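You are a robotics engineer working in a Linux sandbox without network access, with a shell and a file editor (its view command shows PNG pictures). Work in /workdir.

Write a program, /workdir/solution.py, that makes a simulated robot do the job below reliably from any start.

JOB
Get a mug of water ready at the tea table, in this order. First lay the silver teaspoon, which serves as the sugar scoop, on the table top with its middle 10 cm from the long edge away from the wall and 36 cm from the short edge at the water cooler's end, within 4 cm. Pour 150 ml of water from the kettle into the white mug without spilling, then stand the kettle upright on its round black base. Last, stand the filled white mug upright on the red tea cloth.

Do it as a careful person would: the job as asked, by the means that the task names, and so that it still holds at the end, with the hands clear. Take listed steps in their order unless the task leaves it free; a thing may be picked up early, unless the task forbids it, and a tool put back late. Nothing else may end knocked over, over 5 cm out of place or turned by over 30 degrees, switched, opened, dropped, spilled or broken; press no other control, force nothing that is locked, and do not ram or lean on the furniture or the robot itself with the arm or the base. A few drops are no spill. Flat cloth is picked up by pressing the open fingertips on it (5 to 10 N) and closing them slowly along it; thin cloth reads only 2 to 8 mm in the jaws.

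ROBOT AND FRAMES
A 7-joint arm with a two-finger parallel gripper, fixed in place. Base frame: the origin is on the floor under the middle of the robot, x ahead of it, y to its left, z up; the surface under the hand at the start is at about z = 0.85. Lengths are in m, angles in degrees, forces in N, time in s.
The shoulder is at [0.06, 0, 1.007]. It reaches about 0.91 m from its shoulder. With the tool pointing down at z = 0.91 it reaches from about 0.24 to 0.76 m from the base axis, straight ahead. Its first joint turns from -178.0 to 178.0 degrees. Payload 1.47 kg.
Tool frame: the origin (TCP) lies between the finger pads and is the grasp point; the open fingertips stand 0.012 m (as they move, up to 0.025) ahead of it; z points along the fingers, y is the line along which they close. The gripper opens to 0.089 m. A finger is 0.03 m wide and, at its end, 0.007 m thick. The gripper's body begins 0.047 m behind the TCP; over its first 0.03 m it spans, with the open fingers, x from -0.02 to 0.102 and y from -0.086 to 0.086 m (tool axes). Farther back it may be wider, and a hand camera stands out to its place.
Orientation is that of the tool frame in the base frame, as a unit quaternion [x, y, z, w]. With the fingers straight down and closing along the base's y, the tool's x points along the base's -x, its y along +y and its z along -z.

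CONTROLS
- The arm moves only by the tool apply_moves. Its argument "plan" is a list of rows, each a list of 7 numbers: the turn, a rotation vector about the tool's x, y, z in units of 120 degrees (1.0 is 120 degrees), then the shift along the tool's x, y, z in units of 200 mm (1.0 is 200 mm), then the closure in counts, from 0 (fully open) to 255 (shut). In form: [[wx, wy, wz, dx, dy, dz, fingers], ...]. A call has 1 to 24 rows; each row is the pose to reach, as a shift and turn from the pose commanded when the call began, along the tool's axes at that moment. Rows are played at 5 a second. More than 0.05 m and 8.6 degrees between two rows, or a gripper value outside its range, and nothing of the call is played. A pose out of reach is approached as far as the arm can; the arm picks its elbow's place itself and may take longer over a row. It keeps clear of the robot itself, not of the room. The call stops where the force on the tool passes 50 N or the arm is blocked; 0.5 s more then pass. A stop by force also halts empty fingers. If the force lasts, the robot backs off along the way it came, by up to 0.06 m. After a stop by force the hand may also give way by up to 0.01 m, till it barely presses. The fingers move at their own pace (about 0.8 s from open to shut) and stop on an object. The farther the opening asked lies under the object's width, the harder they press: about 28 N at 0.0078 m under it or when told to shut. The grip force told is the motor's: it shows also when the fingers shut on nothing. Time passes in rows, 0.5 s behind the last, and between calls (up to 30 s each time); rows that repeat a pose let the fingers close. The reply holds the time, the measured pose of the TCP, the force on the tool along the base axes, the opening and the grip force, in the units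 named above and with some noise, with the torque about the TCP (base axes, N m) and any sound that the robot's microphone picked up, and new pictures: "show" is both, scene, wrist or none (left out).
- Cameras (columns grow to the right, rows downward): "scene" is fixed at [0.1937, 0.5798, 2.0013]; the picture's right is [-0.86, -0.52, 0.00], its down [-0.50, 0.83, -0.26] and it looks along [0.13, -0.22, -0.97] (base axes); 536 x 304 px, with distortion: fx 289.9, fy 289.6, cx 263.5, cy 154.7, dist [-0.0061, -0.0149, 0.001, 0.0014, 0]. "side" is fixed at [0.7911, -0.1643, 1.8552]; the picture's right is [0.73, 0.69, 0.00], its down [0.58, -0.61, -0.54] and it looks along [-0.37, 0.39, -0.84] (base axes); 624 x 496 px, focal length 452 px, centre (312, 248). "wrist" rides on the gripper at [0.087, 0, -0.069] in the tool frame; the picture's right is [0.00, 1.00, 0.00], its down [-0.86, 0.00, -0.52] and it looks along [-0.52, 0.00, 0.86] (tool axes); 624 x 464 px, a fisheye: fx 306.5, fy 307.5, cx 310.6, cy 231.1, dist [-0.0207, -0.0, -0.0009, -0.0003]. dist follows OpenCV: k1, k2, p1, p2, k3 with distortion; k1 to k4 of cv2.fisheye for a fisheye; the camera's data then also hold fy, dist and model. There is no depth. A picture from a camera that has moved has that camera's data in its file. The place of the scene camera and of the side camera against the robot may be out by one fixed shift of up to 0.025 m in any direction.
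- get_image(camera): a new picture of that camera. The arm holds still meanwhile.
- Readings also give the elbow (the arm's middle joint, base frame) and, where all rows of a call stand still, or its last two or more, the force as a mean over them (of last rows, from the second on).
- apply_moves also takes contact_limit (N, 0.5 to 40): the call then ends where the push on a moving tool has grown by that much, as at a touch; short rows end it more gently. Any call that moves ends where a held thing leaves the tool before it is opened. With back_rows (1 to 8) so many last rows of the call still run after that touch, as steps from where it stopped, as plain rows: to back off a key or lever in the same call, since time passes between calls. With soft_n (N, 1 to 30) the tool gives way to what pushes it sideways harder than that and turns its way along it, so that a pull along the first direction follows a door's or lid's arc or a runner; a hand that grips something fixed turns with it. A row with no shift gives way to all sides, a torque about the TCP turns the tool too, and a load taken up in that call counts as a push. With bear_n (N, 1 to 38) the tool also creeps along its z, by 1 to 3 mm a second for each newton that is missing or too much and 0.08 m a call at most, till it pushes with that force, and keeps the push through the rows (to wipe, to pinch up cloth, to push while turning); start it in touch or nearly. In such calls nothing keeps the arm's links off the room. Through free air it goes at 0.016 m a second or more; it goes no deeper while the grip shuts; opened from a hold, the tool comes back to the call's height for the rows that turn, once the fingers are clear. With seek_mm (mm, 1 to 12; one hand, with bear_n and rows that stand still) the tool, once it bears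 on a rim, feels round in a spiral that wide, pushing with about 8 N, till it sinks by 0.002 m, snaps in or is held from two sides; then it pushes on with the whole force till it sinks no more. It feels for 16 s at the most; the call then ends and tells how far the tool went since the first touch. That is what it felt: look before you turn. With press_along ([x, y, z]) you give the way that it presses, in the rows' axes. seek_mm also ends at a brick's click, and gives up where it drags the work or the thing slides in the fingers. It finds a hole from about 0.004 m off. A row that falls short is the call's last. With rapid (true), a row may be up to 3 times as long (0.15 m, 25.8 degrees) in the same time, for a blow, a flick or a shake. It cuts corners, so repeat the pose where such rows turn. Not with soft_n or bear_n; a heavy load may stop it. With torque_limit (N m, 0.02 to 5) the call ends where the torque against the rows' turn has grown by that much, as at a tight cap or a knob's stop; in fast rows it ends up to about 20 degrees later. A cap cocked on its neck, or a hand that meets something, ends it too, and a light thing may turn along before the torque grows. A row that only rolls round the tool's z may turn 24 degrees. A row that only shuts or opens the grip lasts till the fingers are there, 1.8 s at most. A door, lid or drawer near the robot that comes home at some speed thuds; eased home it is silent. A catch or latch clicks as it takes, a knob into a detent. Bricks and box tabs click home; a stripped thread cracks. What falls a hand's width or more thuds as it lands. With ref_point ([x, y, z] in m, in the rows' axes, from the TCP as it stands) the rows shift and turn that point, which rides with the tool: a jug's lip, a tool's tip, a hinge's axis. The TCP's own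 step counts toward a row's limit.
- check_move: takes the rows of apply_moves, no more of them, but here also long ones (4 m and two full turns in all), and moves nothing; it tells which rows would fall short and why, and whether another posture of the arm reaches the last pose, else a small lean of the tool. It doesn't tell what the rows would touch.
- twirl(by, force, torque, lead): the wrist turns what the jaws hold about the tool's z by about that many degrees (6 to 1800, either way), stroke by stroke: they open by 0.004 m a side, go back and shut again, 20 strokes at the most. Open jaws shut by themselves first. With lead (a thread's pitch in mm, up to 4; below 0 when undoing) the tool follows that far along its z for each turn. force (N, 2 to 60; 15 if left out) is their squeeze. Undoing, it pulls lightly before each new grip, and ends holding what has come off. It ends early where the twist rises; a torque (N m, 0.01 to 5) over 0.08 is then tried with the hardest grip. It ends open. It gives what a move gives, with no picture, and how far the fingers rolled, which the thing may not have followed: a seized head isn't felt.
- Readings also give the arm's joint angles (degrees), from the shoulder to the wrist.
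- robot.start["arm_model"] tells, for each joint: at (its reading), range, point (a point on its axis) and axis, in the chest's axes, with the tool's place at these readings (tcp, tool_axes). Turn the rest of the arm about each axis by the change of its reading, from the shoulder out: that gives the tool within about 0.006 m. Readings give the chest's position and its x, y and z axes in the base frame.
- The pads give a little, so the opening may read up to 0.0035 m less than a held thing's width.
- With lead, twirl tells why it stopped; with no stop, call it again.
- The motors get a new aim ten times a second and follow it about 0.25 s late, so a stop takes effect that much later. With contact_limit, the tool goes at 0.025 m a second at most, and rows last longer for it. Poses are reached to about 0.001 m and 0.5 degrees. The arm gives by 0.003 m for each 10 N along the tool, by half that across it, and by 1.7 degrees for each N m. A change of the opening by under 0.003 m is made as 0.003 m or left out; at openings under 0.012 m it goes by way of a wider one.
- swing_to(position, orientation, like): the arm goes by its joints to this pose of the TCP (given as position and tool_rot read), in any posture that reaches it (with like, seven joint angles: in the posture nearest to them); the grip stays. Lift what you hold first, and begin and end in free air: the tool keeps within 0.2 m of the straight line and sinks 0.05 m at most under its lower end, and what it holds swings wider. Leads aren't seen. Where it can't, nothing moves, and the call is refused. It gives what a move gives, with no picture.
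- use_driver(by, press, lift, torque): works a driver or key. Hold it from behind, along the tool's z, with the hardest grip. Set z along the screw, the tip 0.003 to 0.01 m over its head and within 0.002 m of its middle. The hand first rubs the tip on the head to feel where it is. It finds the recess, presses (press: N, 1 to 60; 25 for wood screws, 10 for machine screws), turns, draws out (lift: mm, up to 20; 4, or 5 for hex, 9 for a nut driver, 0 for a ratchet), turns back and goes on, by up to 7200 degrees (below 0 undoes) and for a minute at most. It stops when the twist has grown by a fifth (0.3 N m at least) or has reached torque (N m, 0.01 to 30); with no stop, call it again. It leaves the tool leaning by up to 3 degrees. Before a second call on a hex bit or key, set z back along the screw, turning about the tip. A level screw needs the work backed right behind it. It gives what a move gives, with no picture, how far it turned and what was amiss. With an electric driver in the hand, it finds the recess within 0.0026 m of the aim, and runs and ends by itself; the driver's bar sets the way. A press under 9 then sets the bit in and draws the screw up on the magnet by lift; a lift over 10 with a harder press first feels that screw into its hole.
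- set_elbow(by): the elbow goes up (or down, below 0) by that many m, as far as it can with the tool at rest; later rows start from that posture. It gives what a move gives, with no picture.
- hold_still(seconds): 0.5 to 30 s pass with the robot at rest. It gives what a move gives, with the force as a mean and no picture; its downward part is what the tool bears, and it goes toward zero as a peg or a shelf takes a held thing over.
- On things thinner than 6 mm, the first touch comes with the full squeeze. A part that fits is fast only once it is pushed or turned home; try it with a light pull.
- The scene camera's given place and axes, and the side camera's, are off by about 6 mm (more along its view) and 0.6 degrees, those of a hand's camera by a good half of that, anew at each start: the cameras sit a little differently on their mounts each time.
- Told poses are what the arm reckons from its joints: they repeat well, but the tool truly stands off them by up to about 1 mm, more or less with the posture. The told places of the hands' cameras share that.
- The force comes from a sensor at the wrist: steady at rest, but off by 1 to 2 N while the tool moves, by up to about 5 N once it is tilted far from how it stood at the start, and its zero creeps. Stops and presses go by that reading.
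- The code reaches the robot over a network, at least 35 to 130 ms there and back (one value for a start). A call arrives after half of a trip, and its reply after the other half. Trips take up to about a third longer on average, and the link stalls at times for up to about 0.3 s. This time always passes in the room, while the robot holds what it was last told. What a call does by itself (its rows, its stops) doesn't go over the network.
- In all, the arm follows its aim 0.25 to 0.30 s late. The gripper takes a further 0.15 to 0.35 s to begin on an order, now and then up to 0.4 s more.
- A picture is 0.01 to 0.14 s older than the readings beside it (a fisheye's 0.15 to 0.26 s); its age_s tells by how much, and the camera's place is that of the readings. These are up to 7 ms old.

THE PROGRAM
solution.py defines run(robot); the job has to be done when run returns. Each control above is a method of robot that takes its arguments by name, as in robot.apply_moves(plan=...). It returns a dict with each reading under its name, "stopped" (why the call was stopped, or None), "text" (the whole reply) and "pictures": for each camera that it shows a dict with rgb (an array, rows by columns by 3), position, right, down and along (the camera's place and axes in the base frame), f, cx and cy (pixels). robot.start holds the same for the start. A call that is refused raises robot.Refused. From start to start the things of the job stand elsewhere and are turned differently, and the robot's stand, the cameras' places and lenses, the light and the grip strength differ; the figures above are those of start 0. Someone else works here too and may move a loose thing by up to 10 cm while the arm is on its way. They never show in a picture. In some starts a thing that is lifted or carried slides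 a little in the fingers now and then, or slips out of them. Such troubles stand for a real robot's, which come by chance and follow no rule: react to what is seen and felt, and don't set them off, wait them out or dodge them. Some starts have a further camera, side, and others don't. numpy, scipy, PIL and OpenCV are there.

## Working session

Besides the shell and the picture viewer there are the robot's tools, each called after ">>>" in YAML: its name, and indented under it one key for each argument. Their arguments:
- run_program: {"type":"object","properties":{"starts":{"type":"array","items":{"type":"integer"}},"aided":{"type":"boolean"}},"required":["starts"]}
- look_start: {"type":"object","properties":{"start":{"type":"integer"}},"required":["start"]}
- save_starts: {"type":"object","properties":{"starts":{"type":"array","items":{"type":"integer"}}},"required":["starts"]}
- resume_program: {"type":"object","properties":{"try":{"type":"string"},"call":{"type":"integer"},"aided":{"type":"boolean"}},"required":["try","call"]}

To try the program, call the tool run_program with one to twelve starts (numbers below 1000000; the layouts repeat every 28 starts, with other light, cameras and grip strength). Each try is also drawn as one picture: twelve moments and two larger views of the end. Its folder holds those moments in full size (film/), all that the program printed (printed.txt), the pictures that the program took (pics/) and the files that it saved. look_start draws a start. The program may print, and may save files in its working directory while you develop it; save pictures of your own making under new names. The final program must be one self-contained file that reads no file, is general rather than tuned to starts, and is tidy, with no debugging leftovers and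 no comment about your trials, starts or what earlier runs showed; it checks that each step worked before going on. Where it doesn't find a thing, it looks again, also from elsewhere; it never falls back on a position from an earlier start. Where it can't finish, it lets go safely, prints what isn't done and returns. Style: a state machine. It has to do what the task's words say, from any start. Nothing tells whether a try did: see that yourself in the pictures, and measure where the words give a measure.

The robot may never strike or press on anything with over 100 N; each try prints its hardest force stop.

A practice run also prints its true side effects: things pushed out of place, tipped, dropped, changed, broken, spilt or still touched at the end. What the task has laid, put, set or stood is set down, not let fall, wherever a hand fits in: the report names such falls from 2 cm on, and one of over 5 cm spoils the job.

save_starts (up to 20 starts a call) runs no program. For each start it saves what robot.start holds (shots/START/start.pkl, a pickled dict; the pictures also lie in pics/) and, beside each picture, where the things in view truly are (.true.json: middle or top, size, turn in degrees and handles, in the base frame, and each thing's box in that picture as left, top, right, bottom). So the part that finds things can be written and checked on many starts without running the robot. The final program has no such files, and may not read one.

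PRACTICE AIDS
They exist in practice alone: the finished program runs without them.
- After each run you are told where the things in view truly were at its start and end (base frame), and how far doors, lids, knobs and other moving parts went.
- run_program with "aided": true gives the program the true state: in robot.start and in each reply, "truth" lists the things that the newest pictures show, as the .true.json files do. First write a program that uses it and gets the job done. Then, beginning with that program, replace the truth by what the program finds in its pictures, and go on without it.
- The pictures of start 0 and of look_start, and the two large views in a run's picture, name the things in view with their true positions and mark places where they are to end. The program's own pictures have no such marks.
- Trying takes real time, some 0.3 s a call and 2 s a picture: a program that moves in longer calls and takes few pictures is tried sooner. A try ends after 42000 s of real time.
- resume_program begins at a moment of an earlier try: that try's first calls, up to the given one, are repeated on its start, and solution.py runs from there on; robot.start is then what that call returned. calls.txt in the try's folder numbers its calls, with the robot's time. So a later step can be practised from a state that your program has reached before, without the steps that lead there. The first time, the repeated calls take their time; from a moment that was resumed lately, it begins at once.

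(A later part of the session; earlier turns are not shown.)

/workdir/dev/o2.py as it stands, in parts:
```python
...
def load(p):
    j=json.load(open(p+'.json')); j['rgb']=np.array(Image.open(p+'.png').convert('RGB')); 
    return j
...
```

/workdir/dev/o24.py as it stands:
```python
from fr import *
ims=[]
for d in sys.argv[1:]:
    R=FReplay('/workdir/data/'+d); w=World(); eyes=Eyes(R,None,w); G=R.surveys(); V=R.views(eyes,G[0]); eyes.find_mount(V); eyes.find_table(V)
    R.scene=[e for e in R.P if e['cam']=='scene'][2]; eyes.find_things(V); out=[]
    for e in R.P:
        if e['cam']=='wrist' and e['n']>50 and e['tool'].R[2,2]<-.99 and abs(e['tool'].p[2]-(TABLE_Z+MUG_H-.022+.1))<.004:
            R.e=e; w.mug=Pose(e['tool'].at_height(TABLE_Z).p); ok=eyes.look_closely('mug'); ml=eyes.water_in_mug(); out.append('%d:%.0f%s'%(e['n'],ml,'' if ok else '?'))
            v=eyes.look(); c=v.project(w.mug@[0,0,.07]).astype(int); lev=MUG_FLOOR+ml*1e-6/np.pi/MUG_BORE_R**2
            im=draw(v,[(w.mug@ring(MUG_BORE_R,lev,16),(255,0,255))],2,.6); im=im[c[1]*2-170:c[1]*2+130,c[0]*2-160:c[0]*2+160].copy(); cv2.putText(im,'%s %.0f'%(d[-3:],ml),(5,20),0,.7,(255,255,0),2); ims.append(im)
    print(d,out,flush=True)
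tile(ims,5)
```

>>> run_program:
  starts: [199,173,174,179,182,187,170,180,181,183,184,194]

```text
start 199: the program ran to its end; ended at 227 s after 107 calls; force stops 0; side effects: none; picture: runs/024_start199/film.png
truly, at the start (base frame, m): teaspoon middle [0.499, 0.272, 0.951], turned -135.0 degrees; tea table top top [0.534, 0.393, 0.85], turned -45.0 degrees; kettle middle [0.458, 0.544, 0.948], turned -135.0 degrees; mug middle [0.486, 0.26, 0.897], turned -135.0 degrees; kettle base middle [0.271, 0.657, 0.861], turned 69.0 degrees; tea cloth middle [0.682, 0.113, 0.851], its own corners [[0.537, 0.124, 0.851], [0.692, -0.028, 0.851], [0.82, 0.099, 0.851], [0.665, 0.251, 0.851]], 100% lying open
truly, at the end (base frame, m): teaspoon middle [0.375, 0.374, 0.857], turned -136.0 degrees; tea table top top [0.534, 0.393, 0.85], turned -45.0 degrees; kettle middle [0.257, 0.634, 0.964], turned -122.0 degrees; mug middle [0.673, 0.1, 0.898], turned -135.0 degrees; kettle base middle [0.271, 0.657, 0.861], turned 69.0 degrees; tea cloth middle [0.682, 0.113, 0.851], its own corners [[0.537, 0.124, 0.851], [0.692, -0.028, 0.851], [0.82, 0.099, 0.851], [0.665, 0.251, 0.851]], 100% lying open; kettle lid middle [0.272, 0.657, 1.065], turned to -0.0 degrees (shut 0.0, open 82.0)
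truly, parts that move: kettle lid turns from 0 (shut) to 82 (open) degrees: -0 at the start, -0 to -0 on the way, -0 at the end; kettle switch turns from 0 (shut) to 14 (open) degrees: -0 at the start, -0 to -0 on the way, 0 at the end
Done, with about 156 ml of water in the mug.

start 173: the program ran to its end; ended at 253 s after 113 calls; force stops 0; side effects: none; picture: runs/024_start173/film.png
truly, at the start (base frame, m): teaspoon middle [0.528, 0.229, 0.951], turned -135.0 degrees; tea table top top [0.499, 0.357, 0.85], turned -45.0 degrees; kettle middle [0.487, 0.501, 0.948], turned -135.0 degrees; mug middle [0.515, 0.216, 0.897], turned -135.0 degrees; kettle base middle [0.274, 0.63, 0.861], turned 100.0 degrees; tea cloth middle [0.646, 0.078, 0.851], its own corners [[0.502, 0.089, 0.851], [0.656, -0.063, 0.851], [0.784, 0.064, 0.851], [0.63, 0.216, 0.851]], 100% lying open; kettle lid middle [0.507, 0.52, 1.049], turned to -0.0 degrees (shut 0.0, open 82.0)
truly, at the end (base frame, m): teaspoon middle [0.34, 0.34, 0.857], turned -166.0 degrees; tea table top top [0.499, 0.357, 0.85], turned -45.0 degrees; kettle middle [0.255, 0.612, 0.964], turned -133.0 degrees; mug middle [0.639, 0.067, 0.898], turned -135.0 degrees; kettle base middle [0.274, 0.63, 0.861], turned 100.0 degrees; tea cloth middle [0.646, 0.078, 0.851], its own corners [[0.502, 0.089, 0.851], [0.656, -0.063, 0.851], [0.784, 0.064, 0.851], [0.63, 0.216, 0.851]], 100% lying open; kettle lid middle [0.274, 0.632, 1.065], turned to -0.0 degrees (shut 0.0, open 82.0)
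truly, parts that move: kettle lid turns from 0 (shut) to 82 (open) degrees: -0 at the start, -0 to -0 on the way, -0 at the end; kettle switch turns from 0 (shut) to 14 (open) degrees: -0 at the start, -0 to -0 on the way, 0 at the end
TAKE_KETTLE: the kettle is not where it was
Done, with about 149 ml of water in the mug.

start 174: the program ran to its end; ended at 226 s after 107 calls; force stops 0; side effects: none; picture: runs/024_start174/film.png
truly, at the start (base frame, m): teaspoon middle [0.512, 0.259, 0.951], turned -135.0 degrees; tea table top top [0.534, 0.393, 0.85], turned -45.0 degrees; kettle middle [0.471, 0.531, 0.948], turned -135.0 degrees; mug middle [0.499, 0.246, 0.897], turned -135.0 degrees; kettle base middle [0.359, 0.73, 0.861], turned -139.0 degrees; tea cloth middle [0.682, 0.113, 0.851], its own corners [[0.537, 0.124, 0.851], [0.692, -0.028, 0.851], [0.82, 0.099, 0.851], [0.665, 0.251, 0.851]], 100% lying open
truly, at the end (base frame, m): teaspoon middle [0.374, 0.376, 0.857], turned -150.0 degrees; tea table top top [0.534, 0.393, 0.85], turned -45.0 degrees; kettle middle [0.338, 0.713, 0.964], turned -136.0 degrees; mug middle [0.673, 0.105, 0.898], turned -135.0 degrees; kettle base middle [0.359, 0.73, 0.861], turned -139.0 degrees; tea cloth middle [0.682, 0.113, 0.851], its own corners [[0.537, 0.124, 0.851], [0.692, -0.028, 0.851], [0.82, 0.099, 0.851], [0.665, 0.251, 0.851]], 100% lying open; kettle lid middle [0.358, 0.732, 1.065], turned to -0.0 degrees (shut 0.0, open 82.0)
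truly, parts that move: kettle lid turns from 0 (shut) to 82 (open) degrees: -0 at the start, -0 to -0 on the way, -0 at the end; kettle switch turns from 0 (shut) to 14 (open) degrees: -0 at the start, -0 to -0 on the way, 0 at the end
Done, with about 139 ml of water in the mug.

start 179: the program ran to its end; ended at 229 s after 103 calls; force stops 0; side effects: none; picture: runs/024_start179/film.png
truly, at the start (base frame, m): teaspoon middle [0.437, 0.263, 0.951], turned -135.0 degrees; tea table top top [0.463, 0.393, 0.85], turned -45.0 degrees; kettle middle [0.396, 0.535, 0.948], turned -135.0 degrees; mug middle [0.424, 0.25, 0.897], turned -135.0 degrees; kettle base middle [0.283, 0.717, 0.861], turned -51.0 degrees; tea cloth middle [0.611, 0.113, 0.851], its own corners [[0.467, 0.124, 0.851], [0.621, -0.028, 0.851], [0.749, 0.099, 0.851], [0.595, 0.251, 0.851]], 100% lying open
truly, at the end (base frame, m): teaspoon middle [0.303, 0.376, 0.857], turned -149.0 degrees; tea table top top [0.463, 0.393, 0.85], turned -45.0 degrees; kettle middle [0.262, 0.7, 0.964], turned -135.0 degrees; mug middle [0.602, 0.101, 0.898], turned -135.0 degrees; kettle base middle [0.283, 0.717, 0.861], turned -51.0 degrees; tea cloth middle [0.611, 0.113, 0.851], its own corners [[0.467, 0.124, 0.851], [0.621, -0.028, 0.851], [0.749, 0.099, 0.851], [0.595, 0.251, 0.851]], 100% lying open; kettle lid middle [0.283, 0.719, 1.065], turned to -0.0 degrees (shut 0.0, open 82.0)
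truly, parts that move: kettle lid turns from 0 (shut) to 82 (open) degrees: -0 at the start, -0 to -0 on the way, -0 at the end; kettle switch turns from 0 (shut) to 14 (open) degrees: -0 at the start, -0 to -0 on the way, 0 at the end; water cooler cold paddle turns from 0 (shut) to 22 (open) degrees: -0 at the start, -0 to -0 on the way, -0 at the end
Done, with about 149 ml of water in the mug.

start 182: the program ran to its end; ended at 229 s after 104 calls; force stops 0; side effects: none; picture: runs/024_start182/film.png
truly, at the start (base frame, m): teaspoon middle [0.453, 0.248, 0.951], turned -135.0 degrees; tea table top top [0.498, 0.357, 0.85], turned -45.0 degrees; kettle middle [0.412, 0.519, 0.948], turned -135.0 degrees; mug middle [0.44, 0.235, 0.897], turned -135.0 degrees; kettle base middle [0.232, 0.632, 0.861], turned 41.0 degrees; tea cloth middle [0.646, 0.078, 0.851], its own corners [[0.502, 0.089, 0.851], [0.656, -0.063, 0.851], [0.784, 0.064, 0.851], [0.63, 0.216, 0.851]], 100% lying open
truly, at the end (base frame, m): teaspoon middle [0.339, 0.34, 0.857], turned -134.0 degrees; tea table top top [0.498, 0.357, 0.85], turned -45.0 degrees; kettle middle [0.221, 0.607, 0.964], turned -116.0 degrees; mug middle [0.634, 0.068, 0.898], turned -135.0 degrees; kettle base middle [0.232, 0.632, 0.861], turned 41.0 degrees; tea cloth middle [0.646, 0.078, 0.851], its own corners [[0.502, 0.089, 0.851], [0.656, -0.063, 0.851], [0.784, 0.064, 0.851], [0.63, 0.216, 0.851]], 100% lying open; kettle lid middle [0.234, 0.632, 1.065], turned to -0.0 degrees (shut 0.0, open 82.0)
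truly, parts that move: kettle lid turns from 0 (shut) to 82 (open) degrees: -0 at the start, -0 to -0 on the way, -0 at the end; kettle switch turns from 0 (shut) to 14 (open) degrees: -0 at the start, -0 to -0 on the way, 0 at the end; water cooler cold paddle turns from 0 (shut) to 22 (open) degrees: -0 at the start, -0 to -0 on the way, -0 at the end
Done, with about 174 ml of water in the mug.

start 187: the program ran to its end; ended at 359 s after 182 calls; force stops 0; side effects: none; picture: runs/024_start187/film.png
truly, at the start (base frame, m): teaspoon middle [0.45, 0.251, 0.951], turned -135.0 degrees; tea table top top [0.498, 0.357, 0.85], turned -45.0 degrees; kettle middle [0.409, 0.522, 0.948], turned -135.0 degrees; mug middle [0.437, 0.238, 0.897], turned -135.0 degrees; kettle base middle [0.187, 0.587, 0.861], turned -52.0 degrees; tea cloth middle [0.646, 0.078, 0.851], its own corners [[0.502, 0.089, 0.851], [0.656, -0.063, 0.851], [0.784, 0.064, 0.851], [0.63, 0.216, 0.851]], 100% lying open; kettle lid middle [0.429, 0.542, 1.049], turned to -0.0 degrees (shut 0.0, open 82.0)
truly, at the end (base frame, m): teaspoon middle [0.339, 0.341, 0.857], turned -135.0 degrees; tea table top top [0.498, 0.357, 0.85], turned -45.0 degrees; kettle middle [0.172, 0.567, 0.964], turned -124.0 degrees; mug middle [0.637, 0.071, 0.898], turned -135.0 degrees; kettle base middle [0.187, 0.589, 0.861], turned -52.0 degrees; tea cloth middle [0.646, 0.078, 0.851], its own corners [[0.502, 0.089, 0.851], [0.656, -0.063, 0.851], [0.784, 0.064, 0.851], [0.63, 0.216, 0.851]], 100% lying open; kettle lid middle [0.188, 0.59, 1.065], turned to -0.0 degrees (shut 0.0, open 82.0); kettle switch middle [0.078, 0.6, 0.888], turned to 0.0 degrees (shut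 0.0, open 14.0)
truly, parts that move: kettle lid turns from 0 (shut) to 82 (open) degrees: -0 at the start, -0 to -0 on the way, -0 at the end; kettle switch turns from 0 (shut) to 14 (open) degrees: -0 at the start, -0 to -0 on the way, 0 at the end; water cooler cold paddle turns from 0 (shut) to 22 (open) degrees: -0 at the start, -0 to -0 on the way, -0 at the end
Done, with about 139 ml of water in the mug.

start 170: the program ran to its end; ended at 243 s after 109 calls; force stops 0; side effects: none; picture: runs/024_start170/film.png
truly, at the start (base frame, m): teaspoon middle [0.434, 0.135, 0.951], turned -135.0 degrees; tea table top top [0.463, 0.322, 0.85], turned -45.0 degrees; kettle middle [0.393, 0.407, 0.948], turned -135.0 degrees; mug middle [0.421, 0.122, 0.897], turned -135.0 degrees; kettle base middle [0.116, 0.481, 0.861], turned -157.0 degrees; tea cloth middle [0.611, 0.042, 0.851], its own corners [[0.467, 0.054, 0.851], [0.621, -0.098, 0.851], [0.749, 0.028, 0.851], [0.595, 0.181, 0.851]], 100% lying open; kettle lid middle [0.413, 0.426, 1.049], turned to -0.0 degrees (shut 0.0, open 82.0)
truly, at the end (base frame, m): teaspoon middle [0.293, 0.299, 0.857], turned -179.0 degrees; tea table top top [0.463, 0.322, 0.85], turned -45.0 degrees; kettle middle [0.129, 0.508, 0.964], turned 60.0 degrees; mug middle [0.602, 0.033, 0.898], turned -134.0 degrees; kettle base middle [0.116, 0.481, 0.861], turned -157.0 degrees; tea cloth middle [0.611, 0.042, 0.851], its own corners [[0.467, 0.054, 0.851], [0.621, -0.098, 0.851], [0.749, 0.028, 0.851], [0.595, 0.181, 0.851]], 100% lying open; kettle lid middle [0.115, 0.484, 1.065], turned to -0.0 degrees (shut 0.0, open 82.0); kettle switch middle [0.225, 0.481, 0.888], turned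 to 0.0 degrees (shut 0.0, open 14.0)
truly, parts that move: kettle lid turns from 0 (shut) to 82 (open) degrees: -0 at the start, -0 to -0 on the way, -0 at the end; kettle switch turns from 0 (shut) to 14 (open) degrees: -0 at the start, -0 to -0 on the way, 0 at the end
Done, with about 165 ml of water in the mug.

start 180: the program ran to its end; ended at 352 s after 160 calls; force stops 0; side effects: none; picture: runs/024_start180/film.png
truly, at the start (base frame, m): teaspoon middle [0.474, 0.226, 0.951], turned -135.0 degrees; tea table top top [0.498, 0.357, 0.85], turned -45.0 degrees; kettle middle [0.434, 0.498, 0.948], turned -135.0 degrees; mug middle [0.461, 0.214, 0.897], turned -135.0 degrees; kettle base middle [0.353, 0.719, 0.861], turned -143.0 degrees; tea cloth middle [0.646, 0.078, 0.851], its own corners [[0.502, 0.089, 0.851], [0.656, -0.063, 0.851], [0.784, 0.064, 0.851], [0.63, 0.216, 0.851]], 100% lying open; kettle lid middle [0.454, 0.517, 1.049], turned to -0.0 degrees (shut 0.0, open 82.0); kettle switch middle [0.348, 0.549, 0.872], turned to -0.0 degrees (shut 0.0, open 14.0); mug middle [0.585, 0.451, 0.897], turned -135.0 degrees
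truly, at the end (base frame, m): teaspoon middle [0.339, 0.34, 0.857], turned -151.0 degrees; tea table top top [0.498, 0.357, 0.85], turned -45.0 degrees; kettle middle [0.324, 0.719, 0.964], turned -179.0 degrees; mug middle [0.638, 0.066, 0.898], turned -135.0 degrees; kettle base middle [0.353, 0.719, 0.861], turned -143.0 degrees; tea cloth middle [0.646, 0.078, 0.851], its own corners [[0.502, 0.089, 0.851], [0.656, -0.063, 0.851], [0.784, 0.064, 0.851], [0.63, 0.216, 0.851]], 100% lying open; kettle lid middle [0.352, 0.719, 1.065], turned to -0.0 degrees (shut 0.0, open 82.0)
truly, parts that move: kettle lid turns from 0 (shut) to 82 (open) degrees: -0 at the start, -0 to -0 on the way, -0 at the end; kettle switch turns from 0 (shut) to 14 (open) degrees: -0 at the start, -0 to -0 on the way, 0 at the end; water cooler cold paddle turns from 0 (shut) to 22 (open) degrees: -0 at the start, -0 to -0 on the way, -0 at the end
Done, with about 147 ml of water in the mug.

start 181: the program ran to its end; ended at 282 s after 129 calls; force stops 0; side effects: none; picture: runs/024_start181/film.png
truly, at the start (base frame, m): teaspoon middle [0.429, 0.201, 0.951], turned -135.0 degrees; tea table top top [0.463, 0.322, 0.85], turned -45.0 degrees; kettle middle [0.403, 0.518, 0.948], turned 45.0 degrees; mug middle [0.416, 0.188, 0.897], turned -135.0 degrees; kettle base middle [0.255, 0.652, 0.861], turned 34.0 degrees; tea cloth middle [0.611, 0.042, 0.851], its own corners [[0.467, 0.054, 0.851], [0.621, -0.099, 0.851], [0.749, 0.028, 0.851], [0.595, 0.181, 0.851]], 100% lying open; kettle lid middle [0.383, 0.498, 1.049], turned to -0.0 degrees (shut 0.0, open 82.0)
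truly, at the end (base frame, m): teaspoon middle [0.3, 0.305, 0.857], turned -134.0 degrees; tea table top top [0.463, 0.322, 0.85], turned -45.0 degrees; kettle middle [0.274, 0.632, 0.964], turned -44.0 degrees; mug middle [0.601, 0.032, 0.898], turned -135.0 degrees; kettle base middle [0.255, 0.652, 0.861], turned 33.0 degrees; tea cloth middle [0.611, 0.042, 0.851], its own corners [[0.467, 0.054, 0.851], [0.621, -0.099, 0.851], [0.749, 0.028, 0.851], [0.595, 0.181, 0.851]], 100% lying open; kettle lid middle [0.254, 0.652, 1.065], turned to -0.0 degrees (shut 0.0, open 82.0); kettle switch middle [0.224, 0.546, 0.888], turned to 0.0 degrees (shut 0.0, open 14.0)
truly, parts that move: kettle lid turns from 0 (shut) to 82 (open) degrees: -0 at the start, -0 to -0 on the way, -0 at the end; kettle switch turns from 0 (shut) to 14 (open) degrees: -0 at the start, -0 to -0 on the way, 0 at the end
Done, with about 165 ml of water in the mug.

start 183: the program ran to its end; ended at 321 s after 140 calls; force stops 0; side effects: none; picture: runs/024_start183/film.png
truly, at the start (base frame, m): teaspoon middle [0.41, 0.291, 0.951], turned -135.0 degrees; tea table top top [0.463, 0.393, 0.85], turned -45.0 degrees; kettle middle [0.302, 0.504, 0.948], turned 41.0 degrees; mug middle [0.397, 0.278, 0.897], turned -135.0 degrees; kettle base middle [0.137, 0.614, 0.861], turned -42.0 degrees; tea cloth middle [0.611, 0.113, 0.851], its own corners [[0.467, 0.124, 0.851], [0.621, -0.028, 0.851], [0.749, 0.099, 0.851], [0.595, 0.251, 0.851]], 100% lying open; kettle lid middle [0.28, 0.486, 1.049], turned to -0.0 degrees (shut 0.0, open 82.0)
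truly, at the end (base frame, m): teaspoon middle [0.304, 0.355, 0.857], turned -135.0 degrees; tea table top top [0.463, 0.393, 0.85], turned -45.0 degrees; kettle middle [0.158, 0.636, 0.964], turned 43.0 degrees; mug middle [0.601, 0.105, 0.898], turned -135.0 degrees; kettle base middle [0.137, 0.614, 0.861], turned -42.0 degrees; tea cloth middle [0.611, 0.113, 0.851], its own corners [[0.467, 0.124, 0.851], [0.621, -0.028, 0.851], [0.749, 0.099, 0.851], [0.595, 0.251, 0.851]], 100% lying open; kettle lid middle [0.138, 0.617, 1.065], turned to -0.0 degrees (shut 0.0, open 82.0); kettle switch middle [0.242, 0.582, 0.888], turned to 0.0 degrees (shut 0.0, open 14.0)
truly, parts that move: kettle lid turns from 0 (shut) to 82 (open) degrees: -0 at the start, -0 to -0 on the way, -0 at the end; kettle switch turns from 0 (shut) to 14 (open) degrees: -0 at the start, -0 to -0 on the way, 0 at the end
MAKE_ROOM: a move was cut short (the tool is off its way)
Done, with about 142 ml of water in the mug.

start 184: the program ran to its end; ended at 356 s after 167 calls; force stops 0; side effects: none; picture: runs/024_start184/film.png
truly, at the start (base frame, m): teaspoon middle [0.531, 0.241, 0.951], turned -135.0 degrees; tea table top top [0.569, 0.357, 0.85], turned -45.0 degrees; kettle middle [0.421, 0.676, 0.948], turned -42.0 degrees; mug middle [0.518, 0.228, 0.897], turned -135.0 degrees; kettle base middle [0.252, 0.558, 0.861], turned 123.0 degrees; tea cloth middle [0.717, 0.078, 0.851], its own corners [[0.573, 0.089, 0.851], [0.727, -0.063, 0.851], [0.855, 0.064, 0.851], [0.701, 0.216, 0.851]], 100% lying open
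truly, at the end (base frame, m): teaspoon middle [0.41, 0.34, 0.857], turned -135.0 degrees; tea table top top [0.569, 0.357, 0.85], turned -45.0 degrees; kettle middle [0.281, 0.558, 0.964], turned -8.0 degrees; mug middle [0.707, 0.069, 0.898], turned -135.0 degrees; kettle base middle [0.252, 0.558, 0.861], turned 123.0 degrees; tea cloth middle [0.717, 0.078, 0.851], its own corners [[0.573, 0.089, 0.851], [0.727, -0.063, 0.851], [0.855, 0.064, 0.851], [0.701, 0.216, 0.851]], 100% lying open; kettle lid middle [0.253, 0.563, 1.065], turned to -0.0 degrees (shut 0.0, open 82.0); kettle switch middle [0.291, 0.459, 0.888], turned to 0.0 degrees (shut 0.0, open 14.0)
truly, parts that move: kettle lid turns from 0 (shut) to 82 (open) degrees: -0 at the start, -0 to -0 on the way, -0 at the end; kettle switch turns from 0 (shut) to 14 (open) degrees: -0 at the start, -0 to -0 on the way, 0 at the end
Done, with about 147 ml of water in the mug.

start 194: the program ran to its end; ended at 296 s after 130 calls; force stops 0; side effects: none; picture: runs/024_start194/film.png
truly, at the start (base frame, m): teaspoon middle [0.413, 0.288, 0.951], turned -135.0 degrees; tea table top top [0.463, 0.393, 0.85], turned -45.0 degrees; kettle middle [0.29, 0.448, 0.948], turned -54.0 degrees; mug middle [0.4, 0.275, 0.897], turned -135.0 degrees; kettle base middle [0.218, 0.701, 0.861], turned -45.0 degrees; tea cloth middle [0.611, 0.113, 0.851], its own corners [[0.467, 0.124, 0.851], [0.621, -0.028, 0.851], [0.749, 0.099, 0.851], [0.595, 0.251, 0.851]], 100% lying open; kettle lid middle [0.274, 0.471, 1.049], turned to -0.0 degrees (shut 0.0, open 82.0); kettle switch middle [0.226, 0.372, 0.872], turned to -0.0 degrees (shut 0.0, open 14.0)
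truly, at the end (base frame, m): teaspoon middle [0.305, 0.375, 0.857], turned -167.0 degrees; tea table top top [0.463, 0.393, 0.85], turned -45.0 degrees; kettle middle [0.247, 0.701, 0.964], turned -1.0 degrees; mug middle [0.604, 0.1, 0.898], turned -135.0 degrees; kettle base middle [0.218, 0.701, 0.861], turned -45.0 degrees; tea cloth middle [0.611, 0.113, 0.851], its own corners [[0.467, 0.124, 0.851], [0.621, -0.028, 0.851], [0.749, 0.099, 0.851], [0.595, 0.251, 0.851]], 100% lying open; kettle lid middle [0.219, 0.702, 1.065], turned to -0.0 degrees (shut 0.0, open 82.0); kettle switch middle [0.269, 0.604, 0.888], turned to 0.0 degrees (shut 0.0, open 14.0)
truly, parts that move: kettle lid turns from 0 (shut) to 82 (open) degrees: -0 at the start, -0 to -0 on the way, -0 at the end; kettle switch turns from 0 (shut) to 14 (open) degrees: -0 at the start, -0 to -0 on the way, 0 at the end
Done, with about 155 ml of water in the mug.
```

```bash
cd /workdir; cmp solution.py data/solution_024.py && echo same; cp -r runs/024_* data/; cd dev; export OMP_NUM_THREADS=1 OPENBLAS_NUM_THREADS=1; python3 o24.py $(cd ../data; ls -d 024_*); ls *.py | tr '\n' ' '; echo; for s in 182 170 181 187 180 184; do echo "== $s"; awk '$4=="hold_still"{if(!f)f=NR} {a[NR]=$0} END{}' ../data/024_start$s/calls.txt; awk '{printf "%s%s ", ($4=="hold_still"?"h":($4=="apply_moves"?"M":($4=="get_image"?"i":"s"))), ($4=="hold_still"||$4=="apply_moves"? sprintf("%.1f",$2-t):""); t=$2}' ../data/024_start$s/calls.txt | cut -c130-520; echo; done
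```

```text
same
024_start170 ['91:163', '92:164']
024_start173 ['95:153', '96:158']
024_start174 ['91:142', '92:142']
024_start179 ['87:148', '88:148']
024_start180 ['86:133', '87:133', '144:134', '145:134']
024_start181 ['113:157', '114:159']
024_start182 ['86:170', '87:167']
024_start183 ['124:144', '125:141']
024_start184 ['89:129', '90:129', '151:135', '152:133']
024_start187 ['92:135', '93:135', '164:140', '165:141']
024_start194 ['112:153', '113:155']
024_start199 ['89:156', '90:157']
calib.py cam.py common.py diag.py dry.py ds.py e1.py e2.py e3.py e4.py e5.py f1.py f2.py f3.py f4.py f5.py f6.py fk.py fm.py fm2.py fm3.py fr.py g1.py g2.py h1.py h2.py h3.py h4.py h5.py h6.py h7.py h8.py ih.py jl.py k1.py k2.py k3.py k4.py k5.py k6.py k7.py km.py l1.py l2.py lib0.py list.py m1.py m2.py m3.py m4.py m5.py mont.py mounts.py n1.py o1.py o10.py o11.py o12.py o13.py o14.py o15.py o16.py o17.py o18.py o19.py o2.py o20.py o21.py o22.py o23.py o24.py o25.py o26.py o27.py o3.py o4.py o5.py o6.py o7.py o8.py o9.py p5.py q1.py q2.py r1.py r2.py r3.py r4.py r5.py r6.py r7.py r8.py room.py s1.py s2.py s3.py s4.py s5.py s6.py s7.py sheet.py spy.py t2.py t3.py t4.py t5.py tdbg.py tp.py tp_old.py truth_eyes.py ts.py ts2.py v1.py vary.py vs.py weighmug.py 
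== 182
M1.3 M4.0 i h1.7 M2.4 M2.4 i M3.1 h2.1 i M6.4 M3.8 i i M4.3 i i M3.1 i h2.1 M1.8 h1.1 h1.2 h1.1 h1.1 h1.1 M1.3 h1.3 h1.1 h1.1 h1.1 h1.1 M1.0 M2.1 M5.7 i i M4.9 M4.4 i M2.6 M2.6 M2.3 M1.8 M5.1 M2.7 i M2.5 i M2.6 i M6.0 i i M1.3 M4.9 i M2.5 M2.5 M11.3 M2.9 M2.2 M2.3 M3.0 i M2.6 i M3.1 s M2.9 i 

== 170
 M1.3 M3.8 i h1.7 M2.8 M3.2 i M2.2 h2.0 i M6.8 M4.6 s i i M5.0 i i M3.1 i h2.1 M1.8 h1.0 h1.1 h1.1 h1.0 h1.1 M1.1 h1.1 h1.1 h1.0 h1.1 h1.1 M0.9 h1.1 h1.0 h1.1 M1.8 M5.3 i i M5.6 M4.6 M4.6 i M2.0 M2.5 M2.6 M1.8 M5.4 M2.4 i M2.5 i M2.6 i M5.6 i i M1.2 M4.8 i M2.3 M2.7 M9.0 M2.8 M2.2 M2.2 M3.0 i M2.6 i M3.3 s M3.1 i 

== 181
.9 i h1.7 M2.4 M3.5 M3.4 M2.4 M1.9 M4.2 M2.4 i M2.6 s M3.6 i M5.9 M4.4 i M1.4 M3.8 i h1.8 M2.4 M2.4 i M2.3 h2.1 i M6.5 M4.7 i i M4.7 i i M2.6 i h2.1 M1.7 h1.1 h1.1 h1.1 h1.1 h1.1 M1.4 h1.1 h1.1 h1.1 h1.1 h1.2 M0.8 h1.1 h1.1 h1.1 h1.1 h1.1 h1.1 M1.7 M5.3 i i M6.8 M6.2 i M2.8 M2.7 M3.4 M1.9 M2.5 s s s M3.2 M2.5 i M2.8 s M3.3 i M5.2 i i M1.3 M4.8 i M2.5 M2.4 M10.7 M2.8 M2.4 M2.2 M3.0 i M1.6 

== 187
M1.4 M3.8 i h1.7 M2.4 M3.2 i M2.2 h2.0 i M5.4 M3.8 i i M5.1 i i M3.1 i h1.9 M1.7 h1.0 h1.1 h1.0 h1.1 h1.0 M1.2 h1.1 h1.0 h1.1 h1.0 h1.0 M0.8 h1.1 h1.0 h1.1 M2.3 M5.4 i i M4.7 M4.4 i M3.5 M2.5 M2.2 M1.8 M3.4 s s M2.9 M2.4 i M2.5 i M2.5 i M6.0 i i M3.2 i M2.5 i M2.5 i M6.6 M1.6 s M4.5 i M1.3 M3.8 i h1.7 M2.4 M3.2 i M1.9 h2.1 i M5.4 M4.0 i i M4.3 i i M2.8 i h1.8 M1.4 h1.1 h1.0 M0.8 h1.0 h1.1

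== 180
 M1.4 M3.8 i h1.8 M2.2 M3.3 i M1.9 h2.2 i M7.6 M3.6 i i M4.3 i i M2.8 i h1.8 M2.5 h1.1 h1.1 h1.2 h1.1 h1.1 M1.2 h1.2 h1.1 h1.1 h1.1 h1.1 M0.9 M2.9 M5.2 i i M5.9 M6.4 i M2.9 M2.8 M4.0 M1.8 M4.4 M2.7 i M2.6 i M2.7 i M6.1 i i M3.1 i M2.6 i M2.6 i M7.8 M3.6 i M1.3 M3.9 i h1.7 M2.5 M2.6 i M2.8 h2.1 i M5.2 M4.1 i i M4.3 i i M3.5 i h1.7 M1.1 h1.1 h1.1 h1.1 h1.1 M0.9 M2.3 M5.8 i i M4.6 M3.9 i M3.

== 184
.8 i h1.7 M2.4 M2.5 i M2.7 h2.1 i M9.2 M5.8 s i i M5.0 i i M3.7 i h2.1 M1.5 h1.1 h1.0 h1.1 h1.1 h1.0 M1.3 h1.1 h1.0 h1.1 h1.1 h1.0 M0.8 h1.1 h1.0 h1.1 M2.7 M5.4 i i s M6.0 M5.8 i M2.0 M2.6 M4.0 M1.8 M2.7 M2.4 i M2.6 i M2.5 i M8.4 i i M2.9 i M2.6 i M2.6 i M7.6 M2.5 i M1.5 M3.9 i h1.7 M2.4 M2.7 i M2.5 h2.1 i M7.4 M5.8 s i i M5.0 i i M3.6 i h1.7 M1.3 h1.0 h1.1 h1.0 M0.8 h1.1 h1.0 M0.8 h1.1 M
```

View /workdir/runs/024_start182/film.png

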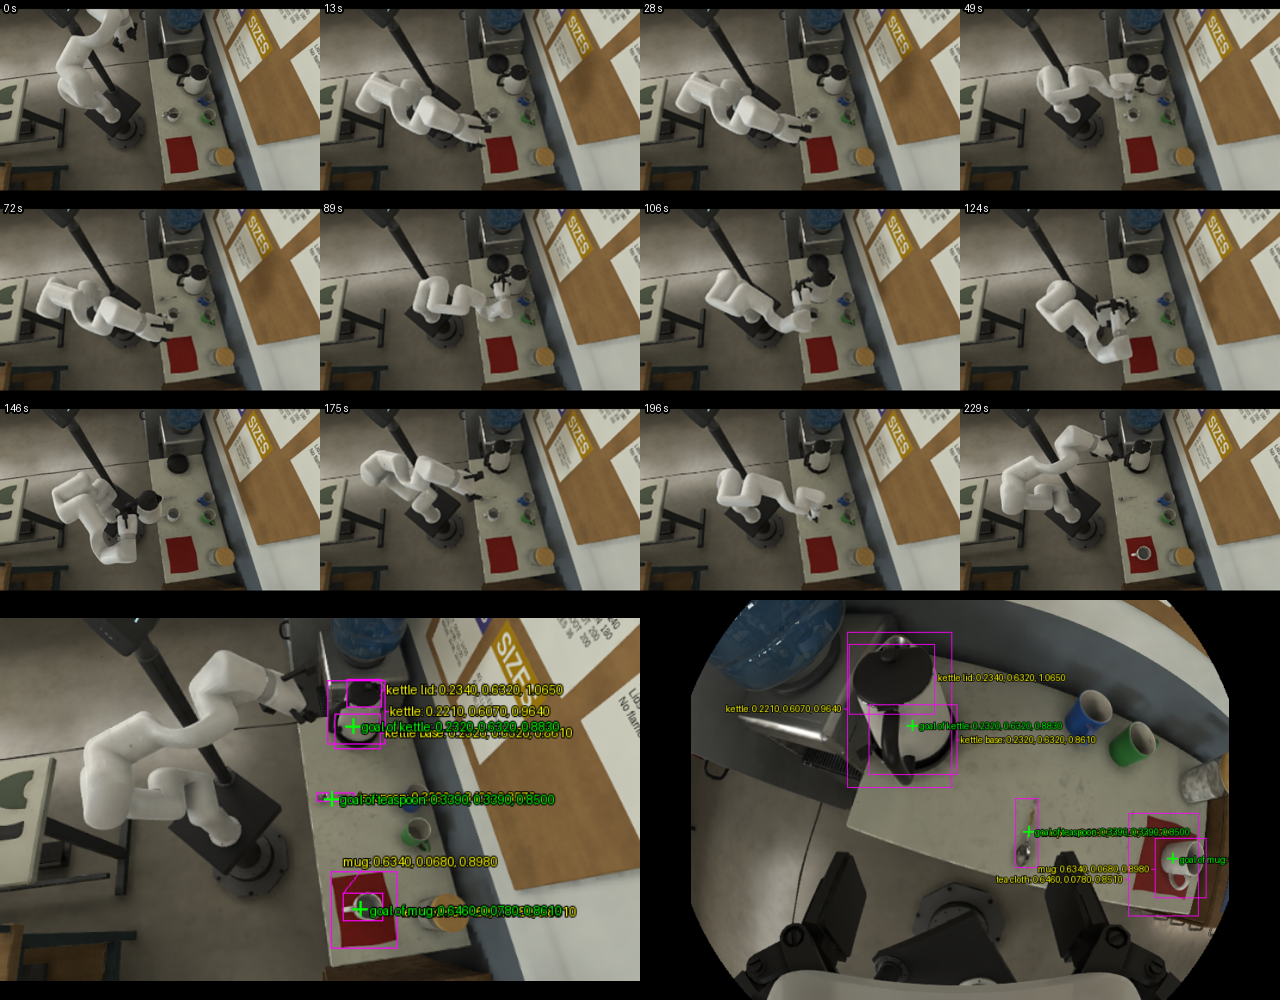

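```bash
cd /workdir/dev; ls ../data/*/log.pkl | tr '\n' ' '; echo; for f in $(grep -l "Meter\|mean force" *.py); do echo "--- $f $(wc -l < $f) $(date -r $f +%d-%H:%M)"; done; cat spy.py; head -30 ../data/019_start130/printed.txt | cut -c1-200
```

```text
../data/013_start57/log.pkl ../data/013_start58/log.pkl ../data/013_start63/log.pkl ../data/013_start65/log.pkl ../data/013_start66/log.pkl ../data/013_start68/log.pkl ../data/013_start69/log.pkl ../data/013_start71/log.pkl ../data/013_start72/log.pkl ../data/013_start74/log.pkl ../data/013_start76/log.pkl ../data/013_start82/log.pkl ../data/014_start57/log.pkl ../data/014_start58/log.pkl ../data/014_start63/log.pkl ../data/014_start65/log.pkl ../data/014_start66/log.pkl ../data/014_start68/log.pkl ../data/014_start71/log.pkl ../data/014_start72/log.pkl ../data/014_start74/log.pkl ../data/014_start76/log.pkl ../data/018_start100/log.pkl ../data/018_start106/log.pkl ../data/018_start108/log.pkl ../data/018_start110/log.pkl ../data/018_start84/log.pkl ../data/018_start85/log.pkl ../data/018_start86/log.pkl ../data/018_start91/log.pkl ../data/018_start93/log.pkl ../data/018_start96/log.pkl ../data/018_start97/log.pkl ../data/019_start114/log.pkl ../data/019_start119/log.pkl ../data/019_start121/log.pkl ../data/019_start124/log.pkl ../data/019_start125/log.pkl ../data/019_start127/log.pkl ../data/019_start128/log.pkl ../data/019_start130/log.pkl ../data/019_start132/log.pkl ../data/019_start133/log.pkl ../data/019_start136/log.pkl ../data/019_start138/log.pkl 
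--- diag.py 51 29-20:15
--- e2.py 26 28-15:55
--- e4.py 52 28-16:25
--- e5.py 5 28-18:02
--- fk.py 146 30-04:11
--- lib0.py 41 28-16:09
--- m1.py 27 29-19:23
--- m2.py 39 29-19:21
--- m3.py 13 29-19:21
--- n1.py 18 29-02:30
--- o16.py 8 30-00:30


# ===================================== DEV ONLY =====================================
import pickle, time as _time
def _tr(reply):
    T={}
    for t in reply.get('truth',[]) or []:
        n=t['name']
        while n in T: n+='+'
        T[n]=t
    return T
def _kpose(T):
    k=T['kettle']; l=T['kettle lid']
    y=-unit(l['axis']); d=np.array(l['centre'])-np.array(k['centre']); d-=y*(d@y)
    loc=axes([-0.0276,0,0.101],[0,1,0]); R=axes(d,y)@loc.T
    if (np.array(l['pivot'])-l['centre'])@R[:,0]<0: R=axes(d,-y)@loc.T
    return Pose(np.array(l['centre'])-R@[0,0,0.199],R)
class Spy:
    def __init__(s,robot):
        s._r=robot; s.start=robot.start; s.Refused=robot.Refused; s.log=[]; s.T=_tr(robot.start); s.n=0; s.tag=''; s.last=robot.start
        s._keep('start',{},robot.start)
    def _keep(s,name,kw,r):
        e={k:v for k,v in r.items() if k not in('pictures','text')}
        e['pictures']={c:{k:v for k,v in p.items() if k!='rgb'} for c,p in (r.get('pictures') or {}).items()}
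        e.update(call=name,n=s.n,tag=s.tag,kw={k:v for k,v in kw.items() if k!='plan'}); e['text']=r.get('text','')[:700]; s.log.append(e)
        if 'position' in r: s.last=r
        T=_tr(r)
        for k,t in T.items():
            if k in s.T and 'centre' in t and not k.endswith('+') and k!='kettle lid':
                d=np.array(t['centre'])-s.T[k]['centre']; held=JOB and JOB.held
                if np.linalg.norm(d)>0.004 and not (held and held in k and k!='kettle base'):
                    print('   [moved]',s.n,s.tag,k,np.round(d,3),'yaw',s.T[k].get('yaw'),t.get('yaw'),'tilt',t.get('tilt'),'tcp dist %.2f'%np.linalg.norm(np.array(s.last['position'])-t['centre']))
        s.T.update(T)
        for line in r.get('text','').split('\n'):
            if any(w in line for w in('sound','heard','thud','click','short','reach')): print('   [text]',s.n,line[:150])
        if r.get('stopped') and not kw.get('contact_limit'): print('   [stop]',s.n,r['stopped'])
    def __getattr__(s,name):
        def f(**kw):
            t0=_time.time(); r=getattr(s._r,name)(**kw); s.n+=1; s._keep(name,kw,r); s.log[-1]['wall']=_time.time()-t0
            if _time.time()-T0>WALL_LIMIT: raise SystemExit('watchdog')
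            return r
        return f
JOB=None; T0=_time.time(); WALL_LIMIT=16000
def _wrap_states():
    for st in State:
        n=st.name.lower()
        if hasattr(Job,n):
            def g(self,_f=getattr(Job,n),_n=n):
                self.arm.robot.tag=_n; print('>>',_n,'call',self.arm.robot.n,'t',self.arm.reply['time']); return _f(self)
            setattr(Job,n,g)
_wrap_states()
def run(robot):
    global JOB
    spy=Spy(robot); t0=_time.process_time()
    import threading,os,sys
    def _kill():
        pickle.dump(spy.log,open('log.pkl','wb')); print('hard watchdog',flush=True); os._exit(1)
    tm=threading.Timer(WALL_LIMIT+300,_kill); tm.daemon=True; tm.start()
    try:
        JOB=Job(spy)
        if 'dev_main' in globals(): dev_main(JOB)
        else: JOB.run()
    finally:
        pickle.dump(spy.log,open('log.pkl','wb')); print('calls',spy.n,'sim',spy.last['time'],'cpu %.0f'%(_time.process_time()-t0),'wall %.0f'%(_time.time()-T0))
>> survey call 0 t 0.0
   swing off [-1.  0.  1.  0.  0.  0. -0.]
   found spoon 2,0/-1 mug -0,-1/0 kettle 2,1/-0 base 1,1/0 cloth ? others 3 
>> take_spoon call 11 t 19.5
   sight close spoon q0.94 shift 0 err 2,0/-0
   sight between spoon q0.70 shift 2 err 1,-1/-1
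>> lay_spoon call 18 t 40.7
   touch spoon True z -0.1
>> survey call 23 t 53.3
   found spoon 1,0/1 mug -0,-2/5 kettle 2,1/-0 base 2,1/0 cloth ? others 3 
>> take_kettle call 30 t 66.0
   swing off [-1.  0.  1.  0.  0.  0. -0.]
   sight lift q0.79 shift 3 err -1,2/2
   sight lift q0.69 shift 0 err -1,2/2
   in hand [ 1. -7.  1.] err lip [ 1. -4.  3.] foot [-2.  4.  2.]
   in hand [ 1. -8.  0.] err lip [ 0. -3.  3.] foot [-2.  3.  2.]
   weight 13.64 slope 7
>> pour call 45 t 107.3
   pour plan room 0.004 yaw -133 h 0.06
   in hand [-0. -9. -0.] err lip [-0. -5. -0.] foot [-0. -3. -0.]
   sight above mug q0.94 shift 1 err -1,-2/5
   in hand [ 1.  0. -1.] err lip [-0. -2.  2.] foot [-1.  5.  1.]
   sight above mug q0.89 shift 1 err -0,-2/5
   in hand [ 1.  0. -1.] err lip [-0. -0. -0.] foot [-0.  9. -0.]
   m t121.20 tilt 66.99 true 67.0 load 13.380 gone 0 pend -145
   m t123.90 tilt 73.91 true 73.6 load 13.270 gone 11 pend 34
   m t125.00 tilt 73.91 true 73.6 load 13.210 gone 14 pend 25
   m t126.10 tilt 73.91 true 73.6 load 13.110 gone 28 pend 27
   m t127.20 tilt 73.91 true 73.6 load 13.090 gone 30 pend 21
   m t128.20 tilt 73.91 true 73.6 load 13.030 gone 36 pend 19
```

```bash
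cd /workdir/dev; cat m1.py m2.py m3.py o16.py; python3 - <<'E'
import pickle
L=pickle.load(open('/workdir/data/019_start130/log.pkl','rb'))
for e in L:
    if e['tag']=='pour' and e['call']!='get_image': print(e['n'],e['call'],e['time'],e.get('contact_force'),e.get('mean force'),e.get('moment'),e['kw'])
e=[e for e in L if e['call']=='hold_still'][5]; print(e.keys()); print(e['text']); print([t for t in e.get('truth',[]) if t['name'] in('mug','kettle')])
E
```

```text
from vs import *
import vs
def trial(seed,al=1.5,k=13,slip=0,wanted=150,verbose=False,osd=1.2):
    r=np.random.default_rng(seed); on=(73.4+osd*r.normal())*DEG; S=28.3/DEG*(1+.03*r.normal()); st=dict(t=0,tilt=68*DEG,P=0,b=0,rw=0,q=0); sd=r.uniform(.08,.22); k*=np.exp(.08*r.normal()); lat=r.uniform(.04,.15)
    def adv(T,dth=0):
        W=[]; n=max(1,int(round(T/.025))); dt=T/n
        for i in range(n):
            st['tilt']+=dth/n; E=max(S*(st['tilt']-on)-st['P'],0); q=k*(E/50)**al; st['q']=max(q,st['q']); st['P']+=q*dt; st['t']+=dt; st['rw']+=.012*r.normal()*dt**.5; W.append(st['P'])
        return np.mean(W)
    def weigh(): adv(lat); P=adv(1.0); return -P/ML_PER_N+st['b']+st['rw']+.014*r.standard_t(5)
    load=weigh(); m=Meter(st['tilt'],73.4*DEG,st['t']-.5); m.weighed(st['t']-.5,load); cmd=st['tilt']; n=0
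    while (wait:=m.time_to_stop(wanted,st['t'])) is None and st['t']<90:
        step=m.next_step(wanted)
        if step:
            rows=int(np.ceil(step/(1.5*DEG))); adv(lat+.22); adv(.2*rows,step); adv(.28); cmd+=step; st['b']=sd*r.normal(); m.tilted(st['t']-.28-.2*rows,st['t']-.28,cmd); n+=1
            if n==2: st['tilt']+=slip*DEG
        load=weigh(); m.weighed(st['t']-.5,load)
        if verbose: print('%.1f tilt %.1f P %.0f est %.0f pend %.0f'%(st['t'],cmd/DEG,st['P'],m.poured(st['t']),m.pending.mean()))
    est=m.poured(st['t']+wait+STOP_LAG); adv(wait+lat+.25); adv(.8,-12*DEG); return st['P'],est,st['t'],st['q'],n
def report(name,N=40,**k):
    R=np.array([trial(s,**k) for s in range(N)]); print(name,R.mean(0).round(1),R.std(0).round(1),R[:,0].min().round(),R[:,0].max().round(),'maxq %.0f'%R[:,3].max(),flush=True)
if __name__=='__main__':
    trial(0,verbose=True)
    for mp,ld in():
        vs.MOST_PENDING,vs.LEAD_ML=mp,ld; report((mp,ld))
    vs.MOST_PENDING,vs.LEAD_ML=100,20
    report('al2.3',al=2.3,k=5.5); report('al1',al=1,k=19); report('slip+',slip=1.5); report('slip-',slip=-1.5); report('wide',osd=2.5); report('top',wanted=25)
from vs import *
import re
LEVEL={84:47,91:47,93:47.5,100:47,106:50.5,108:47.1,110:63.1}
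def run_data(d):
    L=pickle.load(open(d+'/log.pkl','rb')); idx=[i for i,e in enumerate(L) if 'meter' in e['tag']]
    M=[l.split() for l in open(d+'/printed.txt') if l.startswith('   m t')]
    E=[L[i] for i in idx]; R0=pose_in(E[0]).R
    ang=[np.linalg.norm(turn_of(pose_in(e).R@R0.T))/DEG for e in E]
    sign=turn_of(pose_in(E[-2]).R@R0.T); ang=[turn_of(pose_in(e).R@R0.T)@unit(sign)/DEG for e in E]
    off=float(M[-1][3])-ang[-2]; ang=np.array(ang)+off
    true_off=np.mean([float(m[5])-float(m[3]) for m in M])
    T=[E[0]['time']-1];A=[ang[0]];W=[];moved=False
    for i,e in enumerate(E):
        if e['call']=='apply_moves':
            rows=4 if i==len(E)-1 else int(np.ceil(abs(ang[i]-ang[i-1])/1.5-0.02))
            T+=[e['time']-0.5-0.2*rows,e['time']-0.5]; A+=[A[-1],ang[i+1] if i+1<len(E) else ang[i]]; moved=True
            if __name__=='__main__' and len(sys.argv)>1: print(e['time']-E[i-1]['time'],rows)
        else: W.append((e['time'],-e['mean force'][2],moved)); moved=False
    wt=float(re.findall(r'weight ([\d.]+) slope',open(d+'/printed.txt').read())[-1])
    return dict(T=np.array(T),A=np.array(A),W=W,true_off=true_off,wt=wt)
def sim(r,G,k,al,th0,lag,dt=0.04):
    t=np.arange(r['T'][0],r['T'][-1]+1.5,dt); a=np.interp(t-lag,r['T'],r['A']); g=0;out=[]
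    for x in a:
        p=G*(x-th0)-g; g+=dt*k*(max(p,0)/50)**al; out.append(g)
    return t,np.array(out)
if __name__=='__main__':
    S=[84,85,86,91,93,96,97,100,106,108,110]; D=[run_data('/workdir/data/018_start%d'%s) for s in S]
    def res(x,fix,show=False):
        G,k,al,lag,bias=[fix.get(i,v) for i,v in enumerate(x[:5])]; out=[]
        for s,r,th in zip(S,D,x[5:]):
            t,g=sim(r,G,k,al,th,lag); w=np.array(r['W']); gw=np.array([g[(t>a-1.0)&(t<=a)].mean() for a in w[:,0]])
            m=(np.diff(gw)+np.diff(w[:,1])*ML_PER_N); mv=w[1:,2]>0; out+=list(m/np.where(mv,18,2))
            lv=(LEVEL[s]-4)*3.848+bias if s in LEVEL else np.nan
            if s in LEVEL: out.append((g[-1]-lv)/4)
            if show: print(s,'onset %.1f true %.1f wt %.2f total %.0f (last w %.0f) level %.0f'%(th,th+r['true_off'],r['wt'],g[-1],gw[-1],lv),'rest',m[~mv].round(0),'mv',m[mv].round(0))
        return np.r_[out,(x[4])/6,(x[3]-0.3)/0.08,1e-3*x[:3]]
    for fix in({},{2:1.5}):
        o=least_squares(res,np.r_[26,12,1.5,0.3,0,[73.]*11],args=(fix,),loss='soft_l1',diff_step=1e-3); print(fix,o.x[:5].round(2),'cost %.1f'%o.cost)
        if fix: res(o.x,fix,True)
import pickle,glob,numpy as np
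X=[];G=[];H=[]
for d in sorted(glob.glob('/workdir/data/018*')):
    try: L=pickle.load(open(d+'/log.pkl','rb'))
    except: continue
    E=[e for e in L if 'meter' in e['tag']]
    for a,b in zip(E,E[1:]):
        if a['call']==b['call']=='hold_still':
            s=(b['mean force'][2]-a['mean force'][2])/(b['time']-a['time']); X+=[(s,e['contact_force'][2]-e['mean force'][2]) for e in(a,b)]; H.append(b['time']-a['time'])
    if E: G.append(E[-1]['time']-E[-2]['time'])
    R=[e for e in L if e['call']=='hold_still']
    print(d[-4:],[(e['kw']['seconds'],round(e['time']-L[e['n']-1].get('time',np.nan),1)) for e in R[:3]+R[-3:]])
X=np.array(X); print(len(X),'centre',X[:,0]@X[:,1]/(X[:,0]@X[:,0]),'sd',X[:,1].std(),'hold',np.mean(H),'back',np.round(G,1))
from vs import *
for d in sys.argv[1:]:
    L=pickle.load(open('/workdir/data/'+d+'/log.pkl','rb')); print(d)
    for e in L:
        if 'meter' in e['tag'] and 'position' in e:
            R=pose_in(e).R; ax=R[:,2]*[1,1,0]; ax=unit(ax)
            print(e['n'],e['call'][:5],'t %.2f'%e['time'],'F',np.round(e['contact_force'],2),'mean',e.get('mean force'),'M',e['moment'],[ (k,v) for k,v in e.items() if 'mean' in k and k!='mean force'],'w %.1f'%(1000*e['opening']))
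    print([e['text'] for e in L if 'meter' in e['tag']][0])
46 apply_moves 113.1 [-0.2, -0.1, -13.3] None [0.02, 1.46, 0.04] {}
49 apply_moves 117.6 [-0.3, -0.1, -13.3] None [0.02, 0.56, 0.05] {}
52 apply_moves 120.5 [0.2, -0.2, -13.2] None [0.03, -0.28, -0.02] {}
71 apply_moves 145.7 [-0.1, -0.6, -11.4] None [-0.01, 1.18, 0.04] {}
dict_keys(['stopped', 'time', 'position', 'tool_rot', 'contact_force', 'mean force', 'moment', 'opening', 'gripper_force', 'joint angles', 'elbow', 'chest position', 'chest axes', 'truth', 'pictures', 'call', 'n', 'tag', 'kw', 'text', 'wall'])
time: 126.6
position: [0.3073, 0.1323, 1.1424]
tool_rot: [0.718, -0.115, 0.04, 0.685]
contact_force: [-0.3, 0.3, -13.2]
mean force: [-0.14, 0.02, -13.11]
moment: [-0.04, -0.45, 0.05]
opening: 0.0228
gripper_force: 27.7
joint angles: [44.8, 9.2, 15.7, 105.6, -44.4, 144.5, 65.1]
elbow: [0.1181, 0.078, 1.2878]
chest position: [-0.0001, 0.0, 1.0069]
chest axes: [[1.0, 0.0, -0.0001], [0.0, 1.0, -0.0001], [0.0001, 0.0001, 1.0]]
[{'name': 'kettle', 'centre': [0.291, 0.136, 1.043], 'size': [0.219, 0.156, 0.196], 'yaw': -177.0, 'tilt': 73, 'foot_top_z': [0.909, 1.178], 'handles': [[0.279, 0.134, 1.137]]}, {'name': 'mug', 'centre': [0.422, 0.124, 0.897], 'size': [0.116, 0.078, 0.095], 'yaw': -135.0, 'tilt': 0, 'foot_top_z': [0.85, 0.945], 'handles': [[0.384, 0.086, 0.905]]}, {'name': 'mug', 'centre': [0.545, 0.362, 0.897], 'size': [0.116, 0.078, 0.095], 'yaw': -135.0, 'tilt': 0, 'foot_top_z': [0.85, 0.945], 'handles': [[0.507, 0.324, 0.905]]}, {'name': 'mug', 'centre': [0.643, 0.261, 0.897], 'size': [0.116, 0.078, 0.095], 'yaw': -25.0, 'tilt': 0, 'foot_top_z': [0.85, 0.945], 'handles': [[0.691, 0.239, 0.905]]}]
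```

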